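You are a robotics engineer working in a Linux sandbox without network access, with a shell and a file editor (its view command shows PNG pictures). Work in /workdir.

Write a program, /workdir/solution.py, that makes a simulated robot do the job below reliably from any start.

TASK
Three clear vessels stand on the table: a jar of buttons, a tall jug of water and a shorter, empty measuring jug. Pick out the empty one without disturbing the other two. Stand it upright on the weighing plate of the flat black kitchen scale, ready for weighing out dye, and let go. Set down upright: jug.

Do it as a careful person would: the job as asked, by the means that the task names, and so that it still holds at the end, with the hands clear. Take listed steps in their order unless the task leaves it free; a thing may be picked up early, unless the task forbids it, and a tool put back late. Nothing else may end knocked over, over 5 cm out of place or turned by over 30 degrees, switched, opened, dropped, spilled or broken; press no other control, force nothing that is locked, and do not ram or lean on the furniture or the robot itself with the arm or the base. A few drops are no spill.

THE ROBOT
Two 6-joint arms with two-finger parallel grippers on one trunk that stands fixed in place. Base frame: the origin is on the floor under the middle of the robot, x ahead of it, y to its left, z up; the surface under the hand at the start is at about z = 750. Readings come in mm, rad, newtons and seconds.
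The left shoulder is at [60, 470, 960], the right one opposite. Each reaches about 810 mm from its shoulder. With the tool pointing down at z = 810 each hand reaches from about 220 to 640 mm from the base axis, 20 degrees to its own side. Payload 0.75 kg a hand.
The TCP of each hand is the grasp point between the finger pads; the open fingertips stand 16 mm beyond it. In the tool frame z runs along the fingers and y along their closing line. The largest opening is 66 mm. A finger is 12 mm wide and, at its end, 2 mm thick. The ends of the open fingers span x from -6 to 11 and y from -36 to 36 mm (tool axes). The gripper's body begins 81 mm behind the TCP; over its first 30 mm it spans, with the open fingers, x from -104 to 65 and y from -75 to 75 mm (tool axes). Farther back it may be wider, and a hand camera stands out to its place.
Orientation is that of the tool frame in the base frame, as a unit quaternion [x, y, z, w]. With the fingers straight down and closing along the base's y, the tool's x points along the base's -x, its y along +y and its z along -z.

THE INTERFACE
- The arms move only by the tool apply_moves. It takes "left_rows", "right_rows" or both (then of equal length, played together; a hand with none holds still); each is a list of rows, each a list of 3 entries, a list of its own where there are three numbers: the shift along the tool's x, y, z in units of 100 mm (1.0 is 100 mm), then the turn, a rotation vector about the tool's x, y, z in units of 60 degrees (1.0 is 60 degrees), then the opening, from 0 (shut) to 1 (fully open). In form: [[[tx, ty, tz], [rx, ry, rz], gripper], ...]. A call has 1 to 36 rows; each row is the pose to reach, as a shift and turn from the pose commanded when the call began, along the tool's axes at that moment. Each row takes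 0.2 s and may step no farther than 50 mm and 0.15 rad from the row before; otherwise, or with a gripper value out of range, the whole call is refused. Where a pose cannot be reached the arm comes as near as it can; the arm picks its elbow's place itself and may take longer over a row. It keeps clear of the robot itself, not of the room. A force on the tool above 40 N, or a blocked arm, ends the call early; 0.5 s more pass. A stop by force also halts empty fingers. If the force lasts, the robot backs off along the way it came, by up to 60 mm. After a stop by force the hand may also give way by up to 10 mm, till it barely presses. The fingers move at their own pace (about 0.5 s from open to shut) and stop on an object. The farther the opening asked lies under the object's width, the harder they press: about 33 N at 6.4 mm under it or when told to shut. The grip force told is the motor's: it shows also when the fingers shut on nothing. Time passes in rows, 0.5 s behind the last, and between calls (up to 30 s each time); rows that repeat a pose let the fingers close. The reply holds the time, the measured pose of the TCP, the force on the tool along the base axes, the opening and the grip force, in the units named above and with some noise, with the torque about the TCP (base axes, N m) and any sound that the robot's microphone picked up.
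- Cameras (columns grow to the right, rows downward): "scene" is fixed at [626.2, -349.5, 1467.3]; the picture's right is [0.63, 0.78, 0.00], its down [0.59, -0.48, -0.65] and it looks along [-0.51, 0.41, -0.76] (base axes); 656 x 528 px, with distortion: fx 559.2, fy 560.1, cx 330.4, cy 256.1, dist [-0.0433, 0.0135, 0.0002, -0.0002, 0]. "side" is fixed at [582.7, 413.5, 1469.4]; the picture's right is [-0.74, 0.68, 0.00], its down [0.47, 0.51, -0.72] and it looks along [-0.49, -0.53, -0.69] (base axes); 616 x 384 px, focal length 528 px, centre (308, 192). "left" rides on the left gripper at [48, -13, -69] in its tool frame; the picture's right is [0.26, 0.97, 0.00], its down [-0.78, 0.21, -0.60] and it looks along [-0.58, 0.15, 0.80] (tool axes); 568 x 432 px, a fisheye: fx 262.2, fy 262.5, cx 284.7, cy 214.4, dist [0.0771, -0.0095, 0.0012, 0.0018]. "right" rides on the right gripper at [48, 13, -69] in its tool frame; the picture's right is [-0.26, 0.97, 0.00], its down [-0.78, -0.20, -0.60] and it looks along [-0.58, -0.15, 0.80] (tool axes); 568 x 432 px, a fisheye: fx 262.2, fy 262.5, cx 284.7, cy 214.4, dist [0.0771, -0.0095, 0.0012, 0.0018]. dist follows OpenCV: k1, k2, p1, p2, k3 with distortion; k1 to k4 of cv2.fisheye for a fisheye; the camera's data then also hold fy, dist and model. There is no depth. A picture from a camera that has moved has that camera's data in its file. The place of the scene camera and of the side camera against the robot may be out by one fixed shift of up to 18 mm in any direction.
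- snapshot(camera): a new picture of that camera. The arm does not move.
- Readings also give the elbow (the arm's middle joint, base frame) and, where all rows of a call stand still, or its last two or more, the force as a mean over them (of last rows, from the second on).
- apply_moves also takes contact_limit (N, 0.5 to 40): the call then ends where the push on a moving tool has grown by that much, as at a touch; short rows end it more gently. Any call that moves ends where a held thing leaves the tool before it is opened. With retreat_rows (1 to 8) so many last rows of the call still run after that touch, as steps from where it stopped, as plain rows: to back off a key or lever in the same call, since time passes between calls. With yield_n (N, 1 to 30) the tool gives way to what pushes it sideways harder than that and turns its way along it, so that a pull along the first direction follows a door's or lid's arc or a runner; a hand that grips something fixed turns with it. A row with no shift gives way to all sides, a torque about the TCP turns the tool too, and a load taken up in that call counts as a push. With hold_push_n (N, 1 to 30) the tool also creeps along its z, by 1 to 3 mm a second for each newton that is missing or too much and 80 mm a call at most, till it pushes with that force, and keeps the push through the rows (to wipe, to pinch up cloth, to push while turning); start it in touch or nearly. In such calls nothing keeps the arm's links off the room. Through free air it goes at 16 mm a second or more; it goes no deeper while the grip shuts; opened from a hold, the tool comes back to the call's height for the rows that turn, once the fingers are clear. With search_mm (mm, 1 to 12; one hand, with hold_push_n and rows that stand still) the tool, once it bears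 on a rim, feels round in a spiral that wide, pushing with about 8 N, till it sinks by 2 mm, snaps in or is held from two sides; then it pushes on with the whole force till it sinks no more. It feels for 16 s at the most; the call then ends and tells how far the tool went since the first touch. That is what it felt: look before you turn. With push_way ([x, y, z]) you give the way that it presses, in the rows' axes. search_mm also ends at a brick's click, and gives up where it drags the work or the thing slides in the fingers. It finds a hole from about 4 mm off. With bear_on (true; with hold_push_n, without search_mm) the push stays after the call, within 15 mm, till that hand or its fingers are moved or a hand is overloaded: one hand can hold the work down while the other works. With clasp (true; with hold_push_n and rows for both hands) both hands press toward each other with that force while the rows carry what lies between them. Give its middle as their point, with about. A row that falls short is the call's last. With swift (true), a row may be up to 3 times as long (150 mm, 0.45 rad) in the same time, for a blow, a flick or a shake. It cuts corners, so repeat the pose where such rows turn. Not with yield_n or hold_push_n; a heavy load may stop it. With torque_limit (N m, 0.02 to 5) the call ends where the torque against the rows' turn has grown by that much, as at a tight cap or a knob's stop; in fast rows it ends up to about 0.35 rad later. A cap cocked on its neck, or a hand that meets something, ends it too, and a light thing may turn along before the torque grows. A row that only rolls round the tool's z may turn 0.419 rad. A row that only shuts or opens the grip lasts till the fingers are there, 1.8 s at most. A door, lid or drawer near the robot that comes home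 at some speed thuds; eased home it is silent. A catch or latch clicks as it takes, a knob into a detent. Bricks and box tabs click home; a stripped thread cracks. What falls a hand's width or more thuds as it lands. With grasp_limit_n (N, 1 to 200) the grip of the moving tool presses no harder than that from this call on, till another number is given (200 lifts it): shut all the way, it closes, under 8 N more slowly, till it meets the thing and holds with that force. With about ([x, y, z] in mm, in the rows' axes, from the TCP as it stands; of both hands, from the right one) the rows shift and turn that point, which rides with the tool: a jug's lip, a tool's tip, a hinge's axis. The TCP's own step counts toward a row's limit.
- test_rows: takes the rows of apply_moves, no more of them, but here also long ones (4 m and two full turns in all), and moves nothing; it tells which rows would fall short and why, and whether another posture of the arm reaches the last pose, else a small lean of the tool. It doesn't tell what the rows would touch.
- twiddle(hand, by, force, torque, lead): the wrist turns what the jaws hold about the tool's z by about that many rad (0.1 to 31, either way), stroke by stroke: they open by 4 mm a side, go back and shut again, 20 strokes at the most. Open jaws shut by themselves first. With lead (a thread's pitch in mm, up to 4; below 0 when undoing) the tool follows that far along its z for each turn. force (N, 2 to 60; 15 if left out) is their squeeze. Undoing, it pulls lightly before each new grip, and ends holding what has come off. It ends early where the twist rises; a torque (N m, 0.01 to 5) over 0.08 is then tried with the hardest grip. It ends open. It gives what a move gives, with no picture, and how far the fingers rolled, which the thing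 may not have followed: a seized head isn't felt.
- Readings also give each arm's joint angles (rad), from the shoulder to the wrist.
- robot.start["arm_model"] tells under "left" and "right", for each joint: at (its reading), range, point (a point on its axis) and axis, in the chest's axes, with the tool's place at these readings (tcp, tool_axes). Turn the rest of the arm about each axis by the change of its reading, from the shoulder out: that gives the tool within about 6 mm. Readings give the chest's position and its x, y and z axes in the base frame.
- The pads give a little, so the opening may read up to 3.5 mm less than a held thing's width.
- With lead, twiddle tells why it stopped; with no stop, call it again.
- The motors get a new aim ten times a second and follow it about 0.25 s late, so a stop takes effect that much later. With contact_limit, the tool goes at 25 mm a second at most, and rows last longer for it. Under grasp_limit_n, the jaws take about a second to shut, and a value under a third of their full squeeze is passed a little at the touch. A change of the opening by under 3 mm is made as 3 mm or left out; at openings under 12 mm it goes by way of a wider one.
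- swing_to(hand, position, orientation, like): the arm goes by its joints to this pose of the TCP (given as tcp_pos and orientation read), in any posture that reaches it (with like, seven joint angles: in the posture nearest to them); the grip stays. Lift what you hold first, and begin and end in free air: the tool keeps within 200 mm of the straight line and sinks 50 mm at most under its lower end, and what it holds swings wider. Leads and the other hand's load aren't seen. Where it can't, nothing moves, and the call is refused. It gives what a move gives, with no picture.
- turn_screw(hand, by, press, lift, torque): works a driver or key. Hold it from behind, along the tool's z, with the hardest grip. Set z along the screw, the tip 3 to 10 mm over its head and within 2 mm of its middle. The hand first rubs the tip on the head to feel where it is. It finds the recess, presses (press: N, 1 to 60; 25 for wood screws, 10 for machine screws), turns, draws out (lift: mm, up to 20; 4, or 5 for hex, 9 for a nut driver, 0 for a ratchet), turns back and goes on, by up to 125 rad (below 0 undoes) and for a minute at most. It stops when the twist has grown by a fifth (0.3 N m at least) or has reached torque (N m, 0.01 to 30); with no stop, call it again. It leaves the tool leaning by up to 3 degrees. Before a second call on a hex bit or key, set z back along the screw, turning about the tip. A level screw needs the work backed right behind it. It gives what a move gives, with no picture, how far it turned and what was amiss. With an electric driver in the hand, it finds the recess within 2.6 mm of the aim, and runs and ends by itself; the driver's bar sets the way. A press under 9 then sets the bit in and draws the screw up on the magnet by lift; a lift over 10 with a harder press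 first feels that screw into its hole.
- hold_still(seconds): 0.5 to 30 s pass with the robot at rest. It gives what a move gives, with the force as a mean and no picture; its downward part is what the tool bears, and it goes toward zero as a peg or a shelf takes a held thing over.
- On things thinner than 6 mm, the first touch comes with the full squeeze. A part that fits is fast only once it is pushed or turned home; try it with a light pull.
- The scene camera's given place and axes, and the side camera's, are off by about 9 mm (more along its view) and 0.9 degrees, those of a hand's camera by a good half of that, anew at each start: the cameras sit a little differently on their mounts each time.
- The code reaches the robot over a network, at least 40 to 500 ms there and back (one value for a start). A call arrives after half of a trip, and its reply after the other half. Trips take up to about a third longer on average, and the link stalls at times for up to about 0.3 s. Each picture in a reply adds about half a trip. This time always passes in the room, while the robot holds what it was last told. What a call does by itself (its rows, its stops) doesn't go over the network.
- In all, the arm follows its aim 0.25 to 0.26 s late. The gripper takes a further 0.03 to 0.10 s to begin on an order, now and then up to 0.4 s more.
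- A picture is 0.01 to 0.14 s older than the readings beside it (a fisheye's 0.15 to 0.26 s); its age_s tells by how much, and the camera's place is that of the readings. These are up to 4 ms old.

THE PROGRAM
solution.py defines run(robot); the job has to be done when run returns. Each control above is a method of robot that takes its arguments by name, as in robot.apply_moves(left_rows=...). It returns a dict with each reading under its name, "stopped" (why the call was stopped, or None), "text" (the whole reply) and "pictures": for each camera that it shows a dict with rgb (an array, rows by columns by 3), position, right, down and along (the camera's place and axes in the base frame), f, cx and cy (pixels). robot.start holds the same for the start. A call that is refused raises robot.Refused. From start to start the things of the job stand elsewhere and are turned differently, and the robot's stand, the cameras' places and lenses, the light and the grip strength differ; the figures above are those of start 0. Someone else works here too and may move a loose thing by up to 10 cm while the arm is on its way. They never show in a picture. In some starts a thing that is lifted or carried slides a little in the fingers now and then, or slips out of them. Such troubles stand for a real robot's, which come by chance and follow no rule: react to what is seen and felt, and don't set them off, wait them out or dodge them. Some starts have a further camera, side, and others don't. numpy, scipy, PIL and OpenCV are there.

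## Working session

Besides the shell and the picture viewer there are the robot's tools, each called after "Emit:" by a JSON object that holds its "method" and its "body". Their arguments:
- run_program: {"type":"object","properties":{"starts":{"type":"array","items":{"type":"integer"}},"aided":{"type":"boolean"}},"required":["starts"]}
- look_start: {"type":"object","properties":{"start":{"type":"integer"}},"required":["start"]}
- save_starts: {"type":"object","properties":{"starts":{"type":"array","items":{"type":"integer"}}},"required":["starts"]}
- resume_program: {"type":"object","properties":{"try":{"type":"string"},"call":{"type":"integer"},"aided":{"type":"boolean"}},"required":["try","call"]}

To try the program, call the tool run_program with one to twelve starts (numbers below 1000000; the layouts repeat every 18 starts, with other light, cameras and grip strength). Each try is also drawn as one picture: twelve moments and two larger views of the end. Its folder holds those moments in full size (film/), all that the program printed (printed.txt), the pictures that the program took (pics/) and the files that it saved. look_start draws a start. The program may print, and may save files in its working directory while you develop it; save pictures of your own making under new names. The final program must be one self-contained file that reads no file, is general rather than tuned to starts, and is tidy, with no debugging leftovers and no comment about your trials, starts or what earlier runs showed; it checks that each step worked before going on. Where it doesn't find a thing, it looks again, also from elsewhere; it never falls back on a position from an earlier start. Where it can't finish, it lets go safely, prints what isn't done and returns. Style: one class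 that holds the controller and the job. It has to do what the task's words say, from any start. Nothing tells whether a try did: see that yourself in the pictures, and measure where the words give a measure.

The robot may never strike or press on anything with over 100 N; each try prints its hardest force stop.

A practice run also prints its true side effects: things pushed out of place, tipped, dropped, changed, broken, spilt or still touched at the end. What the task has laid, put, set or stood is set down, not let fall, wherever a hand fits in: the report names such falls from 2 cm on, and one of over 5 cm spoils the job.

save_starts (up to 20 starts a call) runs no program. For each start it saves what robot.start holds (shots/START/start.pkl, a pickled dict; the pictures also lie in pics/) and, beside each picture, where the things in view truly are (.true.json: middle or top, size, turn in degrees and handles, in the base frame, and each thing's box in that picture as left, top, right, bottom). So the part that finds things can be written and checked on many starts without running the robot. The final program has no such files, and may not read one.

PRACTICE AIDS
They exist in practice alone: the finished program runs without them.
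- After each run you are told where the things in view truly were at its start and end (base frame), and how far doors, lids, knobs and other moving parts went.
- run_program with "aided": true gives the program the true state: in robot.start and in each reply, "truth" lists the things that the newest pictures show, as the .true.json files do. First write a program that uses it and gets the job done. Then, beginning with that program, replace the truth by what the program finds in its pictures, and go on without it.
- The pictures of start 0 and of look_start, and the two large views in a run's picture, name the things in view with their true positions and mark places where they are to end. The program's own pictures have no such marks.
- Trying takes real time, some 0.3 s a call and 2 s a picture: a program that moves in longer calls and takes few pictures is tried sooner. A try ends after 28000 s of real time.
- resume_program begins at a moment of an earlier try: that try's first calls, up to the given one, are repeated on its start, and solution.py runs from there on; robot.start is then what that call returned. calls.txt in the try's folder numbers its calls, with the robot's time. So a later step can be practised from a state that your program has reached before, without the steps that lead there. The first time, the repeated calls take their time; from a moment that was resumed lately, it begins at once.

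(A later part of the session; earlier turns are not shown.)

```bash
cd /workdir && cut -c1-215 runs/005_start0/log.txt | grep -v '^   pic'; echo; cut -c1-200 runs/005_start15/log.txt | sed -n 1,32p | grep -v ' l \| r '; grep -A3 'approach.jug\|under_hand' runs/005_start3/log.txt | head -8 | cut -c1-200
```

```text
1.6 l set_grip n3 [ 265.  120. 1092.] e[0.  0.1 0.2] r[0. 0. 0.] F[-2.  4. -3.] w0.0 g26.1 q[0.2 1.2 0.  1.7 1. ] JUG [295.5 172.8 750. ] y-177 t0 
3.7 l set_grip n3 [ 265.  120. 1093.] e[ 0.  -0.1  0.1] r[0. 0. 0.] F[-1.  3. -3.] w66.0 g0.1 q[0.2 1.2 0.  1.7 1. ] JUG [295.5 172.8 750. ] y-177 t0 
7.0 l survey.view_from.reach n13 [ 300.  390. 1150.] e[ 3.6  1.2 -3.4] r[-0.7  0.5  0.1] F[11. -5.  6.] w66.0 g0.1 q[-0.3  1.6  0.   1.9  0.3] JUG [295.5 172.8 750. ] y-177 t0 
9.6 l survey.view_from.reach n9 [ 290.  210. 1150.] e[-6.4  1.9  1.8] r[ 0.1 -0.6 -0.3] F[ -8.  13. -14.] w66.0 g0.0 q[-0.   1.3 -0.   1.9  0.9] JUG [295.5 172.8 750. ] y-177 t0 
11.5 r survey.view_from.reach n5 [ 290. -100. 1150.] e[-2.4 -2.1  3.8] r[ 0.6 -0.2 -0.1] F[-14. -21. -19.] w66.0 g0.0 q[0.4 0.7 0.  2.  1. ] JUG [295.5 172.8 750. ] y-177 t0 
   find [14.0s] scale v2 0.69 [ 302. -147.  359.] | v3 0.68 [ 309. -150.   -0.] | v4 0.52 [ 319. -148.   -1.] | v1 0.45 [ 309. -161.   -3.]
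   find [6.5s] jug v1 0.81 [295. 166. 178.] | v0 0.52 [282. 173. 182.] | v4 0.46 [301. 188. 180.]
   find [1.6s] jar v4 0.91 [331.  52.   2.] | v1 0.90 [336.  29.  -1.] | v0 0.87 [317.  33.  -1.] | v2 0.68 [347.  68.  12.]
   find [5.6s] pitcher v3 0.68 [341. 426. 357.] | v0 0.61 [358. 425.  -1.] | v1 0.58 [363. 435.   2.]
   fit_together [0.1s] scale [ 323.3 -137.2  748.7    0.1   -0.1  359.5] jug [301.9 179.6 750.5  -0.1  -0.1 180.4] jar [344.   47.4 751.5  -0.   -0.   -1. ] pitcher [347.6 426.7 749.6  -0.2   0.2 356.8]
45.2 r watch_scale.reach n22 [ 396. -287. 1057.] e[ 0.2  0.2 -0.6] r[-0.   0.2 -0.3] F[-12.  -3.  -5.] w66.0 g0.1 q[ 0.1  1.5  0.4  1.6 -1.7] JUG [295.5 172.8 750. ] y-177 t0 
   plan_carry [0.3s] tilt 35.0 h [-20. -42. -64. -65. -69. -74. -79. -85. -92.] gap 15 reach 563 lift 70.0 rad 160 cost 427
47.4 l approach n6 [ 319.  152. 1055.] e[1.1 2.5 4.7] r[-0.3 -0.2  0.6] F[ 2. -1.  8.] w66.0 g0.1 q[ 0.1  1.4 -0.   1.5  0.6] JUG [295.5 172.8 750. ] y-177 t0 
49.2 l approach.reach n6 [319. 152. 935.] e[ 1.6 -1.3  0.2] r[-0.2  0.  -0.1] F[ 3. -1.  6.] w66.0 g0.1 q[ 0.2  1.7 -0.   1.1  0.6] JUG [295.5 172.8 750. ] y-177 t0 
   find [1.0s] jug v0 0.54 [298. 171. 357.]
   jug_under_hand [1.0s] [298.1 172.  750.4   0.   -0.  356.7]
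   find [1.0s] jug v0 0.56 [298. 171. 367.]
   jug_under_hand [1.0s] [298.2 172.  750.4   0.   -0.  367. ]
53.7 l pinch.reach n7 [263. 121. 937.] e[  0.3   0.4 -11.3] r[1.8 0.5 0.1] F[  5. -15.  -2.] w66.0 g0.0 q[ 0.1  2.1 -0.7  0.8  1.4] JUG [295.5 172.8 750. ] y-177 t0 
54.8 l pinch.reach n2 [263. 121. 937.] e[-0.1  0.9 -0.4] r[-0.  -0.1  0.2] F[  5. -16.  -1.] w66.0 g0.0 q[ 0.1  2.1 -0.7  0.8  1.4] JUG [295.5 172.8 750. ] y-177 t0 
58.3 l pinch n10 [288. 115. 875.] e[-1.4 -4.6 12. ] r[-1.6 -0.5 -0.2] F[-1. -1.  6.] w66.0 g0.0 q[ 0.2  2.1 -0.9  0.7  1.5] JUG [295.5 172.8 750. ] y-177 t0 
59.3 l pinch.reach n2 [288. 115. 875.] e[ 0.1 -0.8  1.3] r[-0.1 -0.1 -0.4] F[ 1. -3.  7.] w66.0 g0.0 q[ 0.2  2.1 -0.9  0.7  1.5] JUG [295.5 172.8 750. ] y-177 t0 
61.0 l pinch.set_grip n3 [288. 114. 877.] e[ 0.2  0.4 -0.3] r[0. 0. 0.] F[-0. -2.  6.] w3.1 g32.4 q[ 0.2  2.1 -0.9  0.7  1.5] JUG [303.5 169.  752. ] y176 t3 
62.8 l carry.reach n6 [292. 122. 945.] e[ -2.6   5.3 -20.8] r[2.1 1.3 0. ] F[ -1.   0. -14.] w3.1 g32.9 q[ 0.1  2.  -0.7  0.8  1.3] JUG [302.5 184.  801. ] y176 t3 
64.1 l carry.reach n3 [292. 122. 945.] e[1.1 0.2 0.5] r[0.2 0.  0.2] F[  1.   0. -12.] w3.1 g33.1 q[ 0.1  2.  -0.7  0.8  1.3] JUG [307.5 177.  820. ] y176 t2 
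65.8 l carry.reach n5 [333. 157. 945.] e[ 1.  -3.4  4.1] r[-0.6 -0.1  0.4] F[  8. -14.  -2.] w3.1 g33.4 q[-0.   2.1 -0.4  0.5  0.5] JUG [369.1 197.9 823. ] y155 t3 
67.4 l carry.reach n5 [381. 149. 945.] e[-3.1  1.6  8.4] r[-1.3 -0.3 -0.4] F[-13.   9.  -2.] w2.9 g33.2 q[ 0.   2.   0.4  0.5 -0.8] JUG [429.5 175.1 826. ] y131 t6 
69.2 l carry.reach n6 [430. 102. 945.] e[2.6 2.  0.2] r[0.2 0.2 0.3] F[-13.  12.  -3.] w2.9 g33.1 q[ 0.3  1.7  0.3  0.6 -0.7] JUG [484.3 126.9 817. ] y130 t6 
71.1 l carry.reach n6 [452.  41. 945.] e[ 1.1 -1.  -0.6] r[ 0.  -0.1 -0.1] F[-15.  15.  -4.] w2.9 g33.2 q[ 0.5  1.4  0.3  0.7 -0.6] JUG [506.5  58.3 817. ] y126 t7 
73.0 l carry.reach n6 [445. -24. 945.] e[-1.   0.6  0.6] r[ 0.4 -0.2  0.2] F[-17.  19.  -5.] w2.9 g33.0 q[ 0.6  1.2  0.3  0.8 -0.6] JUG [498.5  -8.4 819. ] y121 t6 
74.8 l carry.reach n6 [410. -79. 945.] e[ 0.5 -0.3 -1.2] r[-0.   0.1 -0.1] F[-16.  24.  -6.] w2.9 g33.6 q[ 0.7  1.   0.3  0.9 -0.6] JUG [466.4 -71.  817. ] y116 t7 
76.7 l carry.reach n6 [ 353. -114.  945.] e[-0.5  0.  -0.6] r[ 0.  -0.   0.2] F[-12.  19.  -3.] w2.9 g33.3 q[ 0.7  1.   0.2  0.9 -0.6] JUG [ 409.  -110.6  818. ] y110 t7 
78.7 l carry.reach n7 [ 283. -146.  927.] e[ 3.1 -0.2  3.7] r[-0.1 -0.6 -0.2] F[ 2. -4.  5.] w2.6 g33.2 q[ 0.8  1.   0.3  0.8 -0.6] JUG [ 344.3 -150.1  805. ] y103 t7 
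79.8 l centre.reach n2 [ 283. -146.  927.] e[-0.9 -0.5 -0.4] r[-0.1  0.1  0. ] F[ 3. -6.  5.] w2.6 g32.5 q[ 0.8  1.   0.3  0.8 -0.6] JUG [ 339.3 -150.1  800. ] y103 t7 
   find [4.6s] scale v0 0.67 [ 326. -165.  359.] | v1 0.53 [ 312. -145.   -1.] | v2 0.42 [ 318. -146.   -1.]
   find [3.4s] jug on black v1 0.64 [ 349. -155.  461.] | v2 0.53 [ 333. -130.  459.]
   fit_together [0.1s] scale [ 319.3 -158.1  750.2    0.    -0.1  359.5] jug on black [ 342.2 -174.7  802.3   -7.1   -0.   460.4]
   jug_over_plate [8.1s] [ -4.9  16.4 -34.1]
89.7 l centre.reach n3 [ 278. -130.  927.] e[ -2.9   0.8 -29.3] r[ 2.4  1.  -0.1] F[ 12. -28.  -4.] w2.6 g33.0 q[ 0.7  1.1  0.3  0.8 -0.6] JUG [ 330.3 -130.1  771. ] y103 t4 
91.2 l centre.reach n4 [ 278. -130.  927.] e[-1.1  0.  -0.8] r[ 0.1  0.1 -0.1] F[  6. -18.  -6.] w2.6 g32.9 q[ 0.7  1.1  0.3  0.8 -0.6] JUG [ 333.3 -134.1  799. ] y103 t7 
   find [4.6s] scale v0 0.67 [ 325. -164.  360.] | v1 0.52 [ 311. -147.   -1.] | v2 0.39 [ 319. -147.   -1.]
   find [3.3s] jug on black v1 0.63 [ 343. -138.  460.] | v2 0.51 [ 328. -115.  459.]
   fit_together [0.1s] scale [ 318.9 -158.4  750.2    0.    -0.   359.6] jug on black [ 336.8 -158.5  803.1   -7.2   -0.3  460.1]
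   jug_over_plate [8.0s] [  0.1  -0.1 -34.9]
100.9 l set_down n14 [ 277. -130.  875.] e[ 0.6  0.3 53.1] r[-0.3 -0.1  0. ] F[ 1. -5.  0.] w2.6 g33.7 q[ 0.7  1.1  0.3  0.8 -0.6] JUG [ 333.3 -133.1  802. ] y103 t7 stopped in row 3 (left hand): the force on the to
102.1 l set_down n15 [ 277. -129.  875.] e[-1.   1.  50.5] r[ 0.3  0.2 -0.1] F[-4.  8. -4.] w2.6 g33.2 q[ 0.7  1.1  0.3  0.8 -0.6] JUG [ 332.3 -132.1  799. ] y103 t7 stopped in row 3 (left hand): the force on the to
103.3 l set_down n14 [ 276. -128.  875.] e[ 0.1 -0.4 49.4] r[-0.2 -0.1  0.2] F[ 0. -1. -2.] w2.6 g32.4 q[ 0.7  1.1  0.3  0.8 -0.6] JUG [ 333.3 -133.1  798. ] y103 t7 stopped in row 3 (left hand): the force on the to
104.4 l set_down n14 [ 276. -129.  875.] e[-0.1  0.2 49.2] r[-0.   0.1 -0.1] F[-4. 10. -2.] w2.6 g32.4 q[ 0.7  1.1  0.3  0.8 -0.6] JUG [ 333.3 -133.1  798. ] y103 t7 stopped in row 2 (left hand): the force on the to
106.0 l withdraw.set_grip n3 [ 276. -129.  924.] e[1.3 0.4 0.5] r[ 0.3 -0.3  0. ] F[-5. 12. -2.] w66.0 g0.1 q[ 0.7  1.1  0.3  0.8 -0.6] JUG [ 333.3 -148.1  768. ] y103 t0 
107.3 l withdraw.rise_to.reach n3 [ 278. -128.  947.] e[ -1.1   0.8 -14.3] r[ 0.9  0.6 -0.1] F[-3.  7. -6.] w66.0 g0.0 q[ 0.7  1.1  0.3  0.8 -0.6] JUG [ 333.3 -148.1  768. ] y103 t0 
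108.3 l withdraw.rise_to.reach n2 [ 278. -128.  947.] e[-0.4  0.5 -8.1] r[ 1.   0.2 -0.2] F[ -1.   3. -10.] w66.0 g0.1 q[ 0.7  1.1  0.3  0.8 -0.6] JUG [ 333.3 -148.1  768. ] y103 t0 
110.0 l withdraw.reach n5 [ 275. -102.  976.] e[ 0.4 -5.3  8.2] r[-0.9 -0.2  0.2] F[  9. -24.   0.] w66.0 g0.1 q[ 0.5  1.2  0.3  0.9 -0.6] JUG [ 333.3 -148.1  768. ] y103 t0 
111.2 l withdraw.rise_to.reach n3 [ 276. -107. 1010.] e[-1.4  2.9 -5.8] r[ 0.7  0.4 -0.2] F[-0. -0. -9.] w66.0 g0.1 q[ 0.5  1.1  0.3  0.9 -0.6] JUG [ 333.3 -148.1  768. ] y103 t0 
113.3 l stands_on_plate.reach n7 [ 297.  -29. 1098.] e[-5.2 -4.5 12.5] r[-5.9 -2.  -2.4] F[-5. 10. -4.] w66.0 g0.0 q[ 0.7  0.3  0.1  1.9 -0.2] JUG [ 333.3 -148.1  768. ] y103 t0 left hand out of reach, approached as
114.2 l stands_on_plate.reach n3 [ 297.  -29. 1098.] e[-5.  -3.8 11.6] r[-5.4 -2.1 -2.2] F[-5.  8. -3.] w66.0 g0.0 q[ 0.8  0.2  0.1  1.9 -0.2] JUG [ 333.3 -148.1  768. ] y103 t0 left hand out of reach, approached as
115.1 l stands_on_plate.reach n3 [ 297.  -29. 1098.] e[-4.6 -3.8  9.9] r[-5.3 -1.9 -2. ] F[-0. -2.  3.] w66.0 g0.2 q[ 0.8  0.2  0.1  1.9 -0.2] JUG [ 333.3 -148.1  768. ] y103 t0 left hand out of reach, approached as
   find [4.5s] scale v0 0.66 [ 326. -165.  720.] | v1 0.52 [ 311. -148.   -0.] | v2 0.40 [ 319. -147.   -1.]
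   find [3.3s] jug on black v1 0.62 [ 338. -159.  460.] | v0 0.60 [ 335. -171.  103.] | v2 0.53 [ 335. -135.  113.]
   fit_together [0.1s] scale [ 315.7 -154.2  749.1    0.    -0.2  720.3] jug on black [ 331.  -161.8  769.4   -0.     0.1  462.1]
   jug_over_plate [8.0s] [ 2.6  7.8 -2.2]
## Done: the empty jug stands on the weighing plate.
TRUE JUG [ 333.3 -148.1  768. ] y103 t0 pan [338.0, -140.0, 768.0]

   pic 0 left JUG [388.5 198.8 750. ] y-177 t0
   pic 1 left JUG [388.5 198.8 750. ] y-177 t0
   pic 2 right JUG [388.5 198.8 750. ] y-177 t0
   pic 3 scene JUG [388.5 198.8 750. ] y-177 t0
   pic 4 side JUG [388.5 198.8 750. ] y-177 t0
   find [14.6s] scale v4 0.85 [ 354. -172.  360.] | v2 0.80 [ 364. -153.  361.] | v3 0.67 [ 419. -142.  360.] | v1 0.66 [ 377. -153.  361.]
   find [7.1s] jug v1 0.59 [387. 198. 180.] | v0 0.56 [384. 195. 179.] | v3 0.55 [371. 192. 182.] | v2 0.47 [369. 203. 186.] | v4 0.47 [372. 185. 182.]
   find [1.5s] jar v4 0.92 [391.  34.  -0.] | v1 0.84 [385.  30.   1.] | v3 0.73 [384.  33.  -4.] | v0 0.60 [384.  34.  -1.] | v2 0.45 [406.  76.  -2.]
   find [5.1s] pitcher v3 0.65 [375. 427. -15.] | v0 0.58 [405. 432.   3.] | v1 0.49 [411. 436. 357.]
   fit_together [0.2s] scale [ 373.6 -139.6  748.4    0.2    0.3  359.9] jug [391.9 200.9 750.5   0.1  -0.3 180.8] jar [394.1  44.8 752.2  -0.    0.    8.7] pitcher [393.9 423.9 748.9  -0.2   0.1  -3.
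   plan_carry [0.3s] tilt 50.0 h [-15. -37. -54. -57. -61. -66. -71. -76. -82.] gap 5 reach 572 lift 85.0 rad 170 cost 794
   pic 5 left JUG [388.5 198.8 750. ] y-177 t0
   find [0.4s] jug 
   jug_under_hand [0.4s] None
   pic 6 left JUG [388.5 198.8 750. ] y-177 t0
   find [0.4s] jug 
   jug_under_hand [0.4s] None
## Setback: the jug is no longer where it stood.
   pic 7 left JUG [388.5 198.8 750. ] y-177 t0
   jug_under_hand [0.4s] None
   pic 6 left JUG [253.5 157.8 750. ] y21 t0
   find [0.4s] jug 
   jug_under_hand [0.4s] None
## Setback: the jug is no longer where it stood.
51.4 l withdraw.set_grip n3 [285. 142. 937.] e[ 0.1  0.2 -0.7] r[0.1 0.  0. ] F[-0. -0.  6.] w65.7 g0.1 q[ 0.2  1.8 -0.1  1.2  1.2] JUG [253.5 157.8 750. ] y21 t0 
52.6 l withdraw.rise_to.reach n3 [285. 142. 958.] e[ -2.1   3.9 -15.8] r[1.6 0.8 0.3] F[-2.  2. -8.] w65.7 g0.0 q[ 0.2  1.7 -0.1  1.2  1.2] JUG [253.5 157.8 750. ] y21 t0 
--
```

```bash
cd /workdir && ls && cat build.sh && cat part_vision.py
```

```text
aided_experiment.py
build.sh
crop.py
dev.py
job.py
mont.py
part_dev.py
part_job.py
part_vision.py
part_vision_old.py
pick.py
pics
runs
sheet.py
shots
solution.py
start0
summ.py
t1.py
t10.py
t11.py
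t12.py
t13.py
t14.py
t15.py
t2.py
t3.py
t4.py
t5.py
t6.py
t7.py
t8.py
t9.py
v
#!/bin/sh
cat part_vision.py part_job.py > job.py
if [ "$1" = final ]; then cp job.py solution.py; else cat job.py part_dev.py > solution.py; fi
from copy import copy
from itertools import product
from types import SimpleNamespace

import cv2
import numpy as np
from scipy import fft
from scipy.ndimage import gaussian_filter1d
from scipy.spatial.transform import Rotation

TABLE_Z = 750.0
UP = np.array([0.0, 0.0, 1.0])


def bearing(degrees):
    angle = np.radians(degrees)
    return np.stack([np.cos(angle), np.sin(angle), np.zeros_like(angle)], axis=-1)


def azimuth(vector):
    return np.degrees(np.arctan2(vector[1], vector[0]))


def wrap(degrees):
    return (degrees + 180) % 360 - 180


def apart(a, b):
    return float(np.hypot(a[0] - b[0], a[1] - b[1]))


# -------------------------------------------------------------------------------------------------
# Things (mm).  A pose is [x, y, z, tip about x, tip about y, yaw]: the middle of a thing's foot
# and three angles in degrees.  Handles lie along a thing's +x, spouts and the display at its -x.
# Edges run anticlockwise round what they enclose.
# -------------------------------------------------------------------------------------------------
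JUG_HEIGHT, JUG_RADIUS = 145.0, 58.7
JAR_HEIGHT, JAR_RADIUS = 180.0, 50.0
PITCHER_HEIGHT, PITCHER_RADIUS = 210.0, 60.0
SCALE_HEIGHT, PLATE_OFFSET = 18.0, 18.0


def turn_of(pose):
    tip = cv2.Rodrigues(np.radians([pose[3], pose[4], 0.0]))[0]
    return tip @ cv2.Rodrigues(np.radians([0.0, 0.0, pose[5]]))[0]


def upright(pose):
    return pose * [1, 1, 1, 0, 0, 1]


def placed(pose, points):
    return points @ turn_of(pose).T + pose[:3]


def ring(radius, z, spout=0.0, arc=(0, 360)):
    """A level circle or arc, drawn out to a spout at -x."""
    angle = np.arange(arc[0], arc[1] + 1, 3)
    return bearing(angle) * (radius + spout * np.exp(-((angle[:, None] - 180) / 18) ** 2)) + z * UP


def rounded_box(length, width, corner, z, x=0.0):
    """A level rectangle with round corners."""
    half = np.array([length / 2 - corner, width / 2 - corner, 0])
    arcs = [ring(corner, z, arc=(a, a + 90)) + half * np.sign(bearing(a + 45))
            for a in range(0, 360, 90)]
    return np.vstack([*arcs, arcs[0][:1]]) + [x, 0, 0]


def edges(*lines, look="pale", signed=True, faint=1.0):
    """Edges that stand out in the named edge field, counting half at the strength faint.

    Signed edges count only where the field rises toward their inside.
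    """
    return SimpleNamespace(lines=lines, look=look, order=1 if signed else 2, faint=faint)


def shape(top, lower=None, wall=None, lid=0.0, yaw_step=360):
    """What a thing shows: level edges at its top and lower down, and the sides of its wall.

    wall holds a (radius, z) near its foot and near its top; lid is the depth of an opaque top.
    """
    return SimpleNamespace(top=top, lower=lower, wall=wall, lid=lid,
                           yaws=np.arange(0, 360, yaw_step))


JUG_STRAP = np.array([(61, -10, 140), (94, -10, 140)])
JUG_RIM = edges(ring(JUG_RADIUS, JUG_HEIGHT, 11.5), JUG_STRAP, JUG_STRAP * [1, -1, 1], signed=False)
JUG_WALL = [(49.5, 5), (57.5, 135)]
SHAPES = {
    "jug": shape(JUG_RIM, edges(ring(48, 3)), JUG_WALL, yaw_step=15),
    "jug on black": shape(edges(*JUG_RIM.lines, look="light", signed=False),
                          edges(ring(48.5, 3), look="light"), JUG_WALL, yaw_step=15),
    "jar": shape(edges(ring(49, JAR_HEIGHT - 2), look="light"), lid=21),
    "pitcher": shape(edges(ring(51, PITCHER_HEIGHT, 12), look="light", signed=False),
                     edges(ring(53, 80), signed=False), [(59, 30), (51, 190)], yaw_step=20),
    "scale": shape(edges(rounded_box(220, 170, 16, SCALE_HEIGHT), look="dark"),
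                   edges(rounded_box(26, 60, 1, SCALE_HEIGHT, -87), look="light", faint=3),
                   yaw_step=6),
}

# How far poses and cameras may be from what is expected of them (mm and degrees).
STANDING = np.array([200, 200, 0.5, 0.1, 0.1, 10])
HELD = np.array([200, 200, 8, 4, 4, 10])
HAND_CAMERA = np.array([6, 6, 6, 2.5, 2.5, 3.0])
FIXED_CAMERA = np.array([14, 14, 16, 0.8, 0.8, 0.6])
CHANCE = 0.38  # what a sighting may score on mere clutter


# -------------------------------------------------------------------------------------------------
# Pictures.  A view's fix is the shift and turn, laid out like a pose, that takes the camera from
# where it is said to be to where it truly is.
# -------------------------------------------------------------------------------------------------
def edge_fields(rgb):
    """Gradients of how pale, how dark and how light a picture is.

    A clear wall hardly changes the brightness of the wood behind it, but it makes it paler.
    """
    colours = np.log(cv2.GaussianBlur(rgb.astype(np.float32), (0, 0), 1.1) + 10)
    mixes = {"pale": (-60, -80, 150), "dark": (-10, -10, -10), "light": (20, 20, 40)}
    return {look: np.dstack([cv2.Sobel(colours @ np.float32(mix), -1, k, 1 - k, scale=1 / 8)
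                             for k in (1, 0)]) for look, mix in mixes.items()}


def make_view(picture, on_hand):
    u, _, vt = np.linalg.svd(np.array([picture[k] for k in ("right", "down", "along")], float).T)
    return SimpleNamespace(picture=picture, axes=u @ vt, position=np.array(picture["position"]),
                           edges=edge_fields(picture["rgb"]),
                           spread=HAND_CAMERA if on_hand else FIXED_CAMERA)


def project(view, points, fix=np.zeros(6)):
    """Pixels of base-frame points."""
    picture = view.picture
    local = (points - view.position - fix[:3]) @ (turn_of(fix) @ view.axes)
    x, y, z = local[..., 0], local[..., 1], local[..., 2]
    if picture.get("model") == "fisheye":
        radius = np.hypot(x, y) + 1e-9
        theta = np.minimum(np.arctan2(radius, z), 1.6)
        gain = theta * np.polyval(np.r_[picture["dist"][::-1], 1], theta ** 2) / radius
        x, y = x * gain, y * gain
    else:
        k1, k2, p1, p2, k3 = picture.get("dist", np.zeros(5))
        x, y = x / np.maximum(z, 1), y / np.maximum(z, 1)
        r2 = np.minimum(x * x + y * y, 1.5)
        gain = 1 + r2 * (k1 + r2 * (k2 + r2 * k3))
        x, y = (x * gain + 2 * p1 * x * y + p2 * (r2 + 2 * x * x),
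                y * gain + 2 * p2 * x * y + p1 * (r2 + 2 * y * y))
    return np.stack([picture["f"] * x + picture["cx"],
                     picture.get("fy", picture["f"]) * y + picture["cy"]], axis=-1)


def sample(image, pixels):
    pixels = np.clip(pixels, -10, 5000).astype(np.float32)
    return cv2.remap(image, pixels[..., 0], pixels[..., 1], cv2.INTER_LINEAR)


def evenly(line, measure, spacing):
    """Points and unit tangents along a line, evenly spaced along measure, an image of it."""
    run = np.r_[0, np.cumsum(np.linalg.norm(np.diff(measure, axis=0), axis=1))]
    knots = np.linspace(0, run[-1], int(np.clip(run[-1] / spacing, 1, 400)) + 1)
    even = np.column_stack([np.interp(knots, run, line[:, i]) for i in range(3)])
    step = np.diff(even, axis=0)
    return even[:-1] + step / 2, step / (np.linalg.norm(step, axis=1, keepdims=True) + 1e-9)


def correlate(view, part, yaws, grid, cell):
    """How well level edges fit a picture, by yaw and by place on a grid in their plane."""
    points, tangents = (np.vstack(p) for p in zip(*[evenly(line, line, cell) for line in part.lines]))
    pixels = project(view, grid + UP * points[:, 2].mean())
    slope = sample(view.edges[part.look], pixels)
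    size = np.linalg.norm(slope, axis=2)
    inward = sum(unit * (np.gradient(pixels, axis=axis) * slope).sum(axis=2)
                 for axis, unit in ((0, 1), (1, 1j)))
    field = size / (size + 2 * part.faint) * np.exp(1j * part.order * np.angle(inward))
    spectrum = fft.fft2(field.astype(np.complex64), [fft.next_fast_len(n) for n in size.shape])
    is_round = np.ptp(np.hypot(points[:, 0], points[:, 1])) < 1
    scores = []
    for turn in np.exp(1j * np.radians([0] if is_round else yaws)):
        spot = np.round((points[:, 0] + 1j * points[:, 1]) * turn / cell)
        kernel = np.zeros_like(spectrum)
        np.add.at(kernel, (spot.real.astype(int), spot.imag.astype(int)),
                  ((1j * tangents[:, 0] - tangents[:, 1]) * turn) ** part.order)
        scores.append(fft.ifft2(spectrum * fft.fft2(kernel).conj()).real / len(points))
    return np.array(scores)[:, :len(size), :size.shape[1]]


def search(view, name, low, high, count, taken=(), z=TABLE_Z, cell=2.0):
    """The most likely poses of a thing with x and y between low and high, away from those taken.

    A camera that is a little askew makes an upright thing seem to tip, so the poses may tip.
    """
    form = SHAPES[name]
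    top, lower = form.top, form.lower
    margin = np.linalg.norm(np.vstack(top.lines)[:, :2], axis=1).max() + cell
    xs, ys = (np.arange(a - margin, b + margin, cell) for a, b in zip(low, high))
    grid = np.dstack([*np.meshgrid(xs, ys, indexing="ij"), np.full((len(xs), len(ys)), z)])
    scores = correlate(view, top, form.yaws, grid, cell)
    below = correlate(view, lower, form.yaws, grid, cell) if lower else 0 * scores
    rise = top.lines[0][0, 2] - (lower or top).lines[0][0, 2]
    slack = int(rise * np.radians(2.8 * view.spread[3]) / cell)
    window = np.ones((2 * slack + 1,) * 2, np.uint8)
    scores += 0.6 * np.array([cv2.dilate(level, window) for level in below])
    free = np.all((grid[..., :2] >= low) & (grid[..., :2] <= high), axis=2)
    for pose in taken:
        free &= np.linalg.norm(grid[..., :2] - pose[:2], axis=2) > 90
    scores[:, ~free] = -1
    poses, near = [], int(20 / cell)
    for _ in range(count):
        k, i, j = np.unravel_index(scores.argmax(), scores.shape)
        around = below[k % len(below), i - slack:i + slack + 1, j - slack:j + slack + 1]
        dx, dy = (np.array(np.unravel_index(around.argmax(), around.shape)) - slack) * cell
        tip = np.degrees(np.array([dy, -dx]) / max(rise, 1))
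        poses.append(np.array([xs[i] + dx, ys[j] + dy, z, *tip, form.yaws[k]]))
        block = scores[:, i - near:i + near, j - near:j + near]
        block[np.abs(wrap(form.yaws - form.yaws[k])) < 50] = -1
        block *= 0.85
    return poses


def shown_parts(view, form, pose):
    """A thing's groups of edges as they show from a camera's place."""
    eye = (view.position - pose[:3]) @ turn_of(pose)
    parts = [part for part in (form.top, form.lower) if part]
    if form.lid:
        rim = form.top.lines[0]
        facing = (rim - eye)[:, :2] * rim[:, :2]
        parts[0] = edges(rim - form.lid * UP * (facing.sum(axis=1, keepdims=True) < 0), look="light")
    if form.wall:
        (r0, z0), (r1, z1) = form.wall
        cosine = (r0 + (r1 - r0) * (eye[2] - z0) / (z1 - z0)) / np.hypot(*eye[:2])
        if cosine < 0.6:
            sides = bearing(azimuth(eye) + np.degrees(np.arccos(cosine)) * np.array([-1, 1]))
            parts.append(edges(*[np.linspace(r0 * out + z0 * UP, r1 * out + z1 * UP, 12)
                                 for out in sides], look="light", signed=False))
    return parts


def probe(seen, offsets):
    """Lay a sighting's edges over its picture, and look along their normals at these offsets.

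    Returns, by edge point and offset, how well an edge there agrees (0 to 1) and its strength.
    """
    def image(points):
        return project(seen.view, placed(seen.pose, points), seen.fix)

    rows = []
    for index, part in enumerate(shown_parts(seen.view, SHAPES[seen.name], seen.pose)):
        points, tangents = (np.vstack(p) for p in
                            zip(*[evenly(line, image(line), 3.0) for line in part.lines]))
        pixels = image(points)
        normals = (image(points + 0.5 * tangents) - pixels)[:, ::-1] * [1, -1]
        normals /= np.linalg.norm(normals, axis=1, keepdims=True) + 1e-9
        slope = sample(seen.view.edges[part.look],
                       pixels[:, None] + offsets[:, None] * normals[:, None])
        size = np.linalg.norm(slope, axis=2) + 1e-6
        aligned = np.maximum(((slope * normals[:, None]).sum(axis=2) / size) ** part.order, 0)
        rows.append((points, pixels, normals, np.full(len(points), index),
                     aligned ** (8 // part.order) * size / (size + part.faint), size / part.faint))
    seen.points, seen.pixels, seen.normals, seen.parts, clear, size = map(np.concatenate, zip(*rows))
    return clear, size


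def adjust(sightings, expected, spreads, rounds=6):
    """Poses of things and fixes of views that together fit the sightings' matched edge points.

    expected and spreads hold, by name, each thing's likely pose and how far it may be from that.
    Returns the poses by name and the fixes by id of view.
    """
    views = {id(s.view): s.view for s in sightings}
    slot = {key: slice(6 * i, 6 * i + 6) for i, key in enumerate([*expected, *views])}
    prior = np.concatenate([*expected.values(), *[np.zeros(6) for _ in views]])
    stiffness = np.concatenate([*spreads.values(), *[v.spread for v in views.values()]]) ** -2.0
    state = prior.copy()
    for s in sightings[::-1]:
        state[slot[s.name]], state[slot[id(s.view)]] = s.pose, s.fix
    for k in range(rounds):
        hessian, gradient = np.diag(stiffness), stiffness * (state - prior)
        for s in sightings:
            index = np.r_[slot[s.name], slot[id(s.view)]]
            misses = np.array([
                ((project(s.view, placed(x[:6], s.points), x[6:]) - s.pixels) * s.normals).sum(axis=1)
                for x in state[index] + np.vstack([np.zeros(12), 0.01 * np.eye(12)])])
            slope = (misses[1:] - misses[0]) / 0.01
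            weight = s.weights / (1 + (misses[0] / (1.0 + 2.0 ** (rounds - 2 - k))) ** 2)
            hessian[np.ix_(index, index)] += slope * weight @ slope.T
            gradient[index] += slope @ (weight * misses[0])
        state -= np.linalg.solve(hessian, gradient)
    return {name: state[slot[name]] for name in expected}, {key: state[slot[key]] for key in views}


def track(view, name, pose, fix=np.zeros(6), spread=STANDING, reaches=(8, 5, 3, 2)):
    """Pull a thing's edges from a nearby pose onto those in the picture; returns the sighting."""
    seen = SimpleNamespace(view=view, name=name, pose=pose, fix=fix)
    for reach in reaches:
        offsets = np.arange(-reach, reach + 0.1, 0.25)
        clear, size = probe(seen, offsets)
        clear = gaussian_filter1d(clear * np.minimum(size, 30) ** 0.3, 1.5, axis=0)
        best = (clear * np.exp(-0.25 * (offsets / reach) ** 2)).argmax(axis=1)
        seen.pixels += offsets[best, None] * seen.normals
        seen.weights = 0.5 * np.minimum(clear.max(axis=1), 1) ** 2
        poses, fixes = adjust([seen], {name: upright(pose)}, {name: spread}, rounds=3)
        seen.pose, seen.fix = poses[name], fixes[id(view)]
    seen.score = rate(copy(seen))
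    return seen


def rate(seen):
    """From 0 to 1, how fully a picture bears out a sighting; each of its parts has to show."""
    clear, size = probe(seen, np.array([-4, -1, 0, 1, 4]))
    on, off = size[:, 1:4].max(axis=1), size[:, [0, 4]].mean(axis=1)
    clear = clear[:, 1:4].max(axis=1) * np.clip(4 * on / (on + off) - 1.6, 0, 1)
    counts = np.bincount(seen.parts)
    means = np.bincount(seen.parts, clear) / counts + 0.02
    seen.clear = clear
    return np.prod(means ** (counts / counts.sum())) - 0.004 * ((seen.fix / seen.view.spread) ** 2).sum()


def candidates(view, name, low, high, z, taken=(), spread=STANDING):
    """Sightings of a thing in one view, best first."""
    found = []
    for error in (-1.3 * view.spread[2], 0.0, 1.3 * view.spread[2]):
        for pose in search(view, name, low, high, 3, taken, z + error):
            found.append(track(view, name, pose - [0, 0, error, 0, 0, 0],
                               np.array([0, 0, -error, 0, 0, 0]), spread))
    return sorted(found, key=score_of, reverse=True)


def score_of(seen):
    return seen.score


def best_turned(seen, spread=STANDING):
    """The sighting at whichever yaw puts handle and spout best on the picture."""
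    tries = [track(seen.view, seen.name, seen.pose + [0, 0, 0, 0, 0, turn], seen.fix, spread)
             for turn in range(0, 360, 18)]
    return max(tries, key=score_of)


def find(views, name, low, high, z=TABLE_Z, taken=(), spread=STANDING):
    """The sightings, one a view and best first, of the place where the views most agree on a thing.

    The list is empty if no place stands out clearly enough from chance.
    """
    by_view = [[s for s in candidates(view, name, low, high, z, taken, spread) if s.score > CHANCE]
               for view in views]
    groups = [[seen for found in by_view for seen in
               [s for s in found if apart(s.pose, lead.pose) < 55][:1]]
              for found in by_view for lead in found]
    best = max(groups, key=lambda group: sum(s.score - CHANCE for s in group), default=[])
    if sum(s.score - CHANCE for s in best) < 0.12:
        return []
    if len(SHAPES[name].yaws) > 1:
        best = [best_turned(seen, spread) for seen in best]
    best.sort(key=score_of, reverse=True)
    return [s for s in best if abs(wrap(s.pose[5] - best[0].pose[5])) < 25]


def fit_together(found, spreads):
    """The poses, by name, that fit all views' sightings of several things at once."""
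    expected = {name: upright(group[0].pose) for name, group in found.items()}
    return adjust([s for group in found.values() for s in group], expected, spreads, rounds=8)[0]
```

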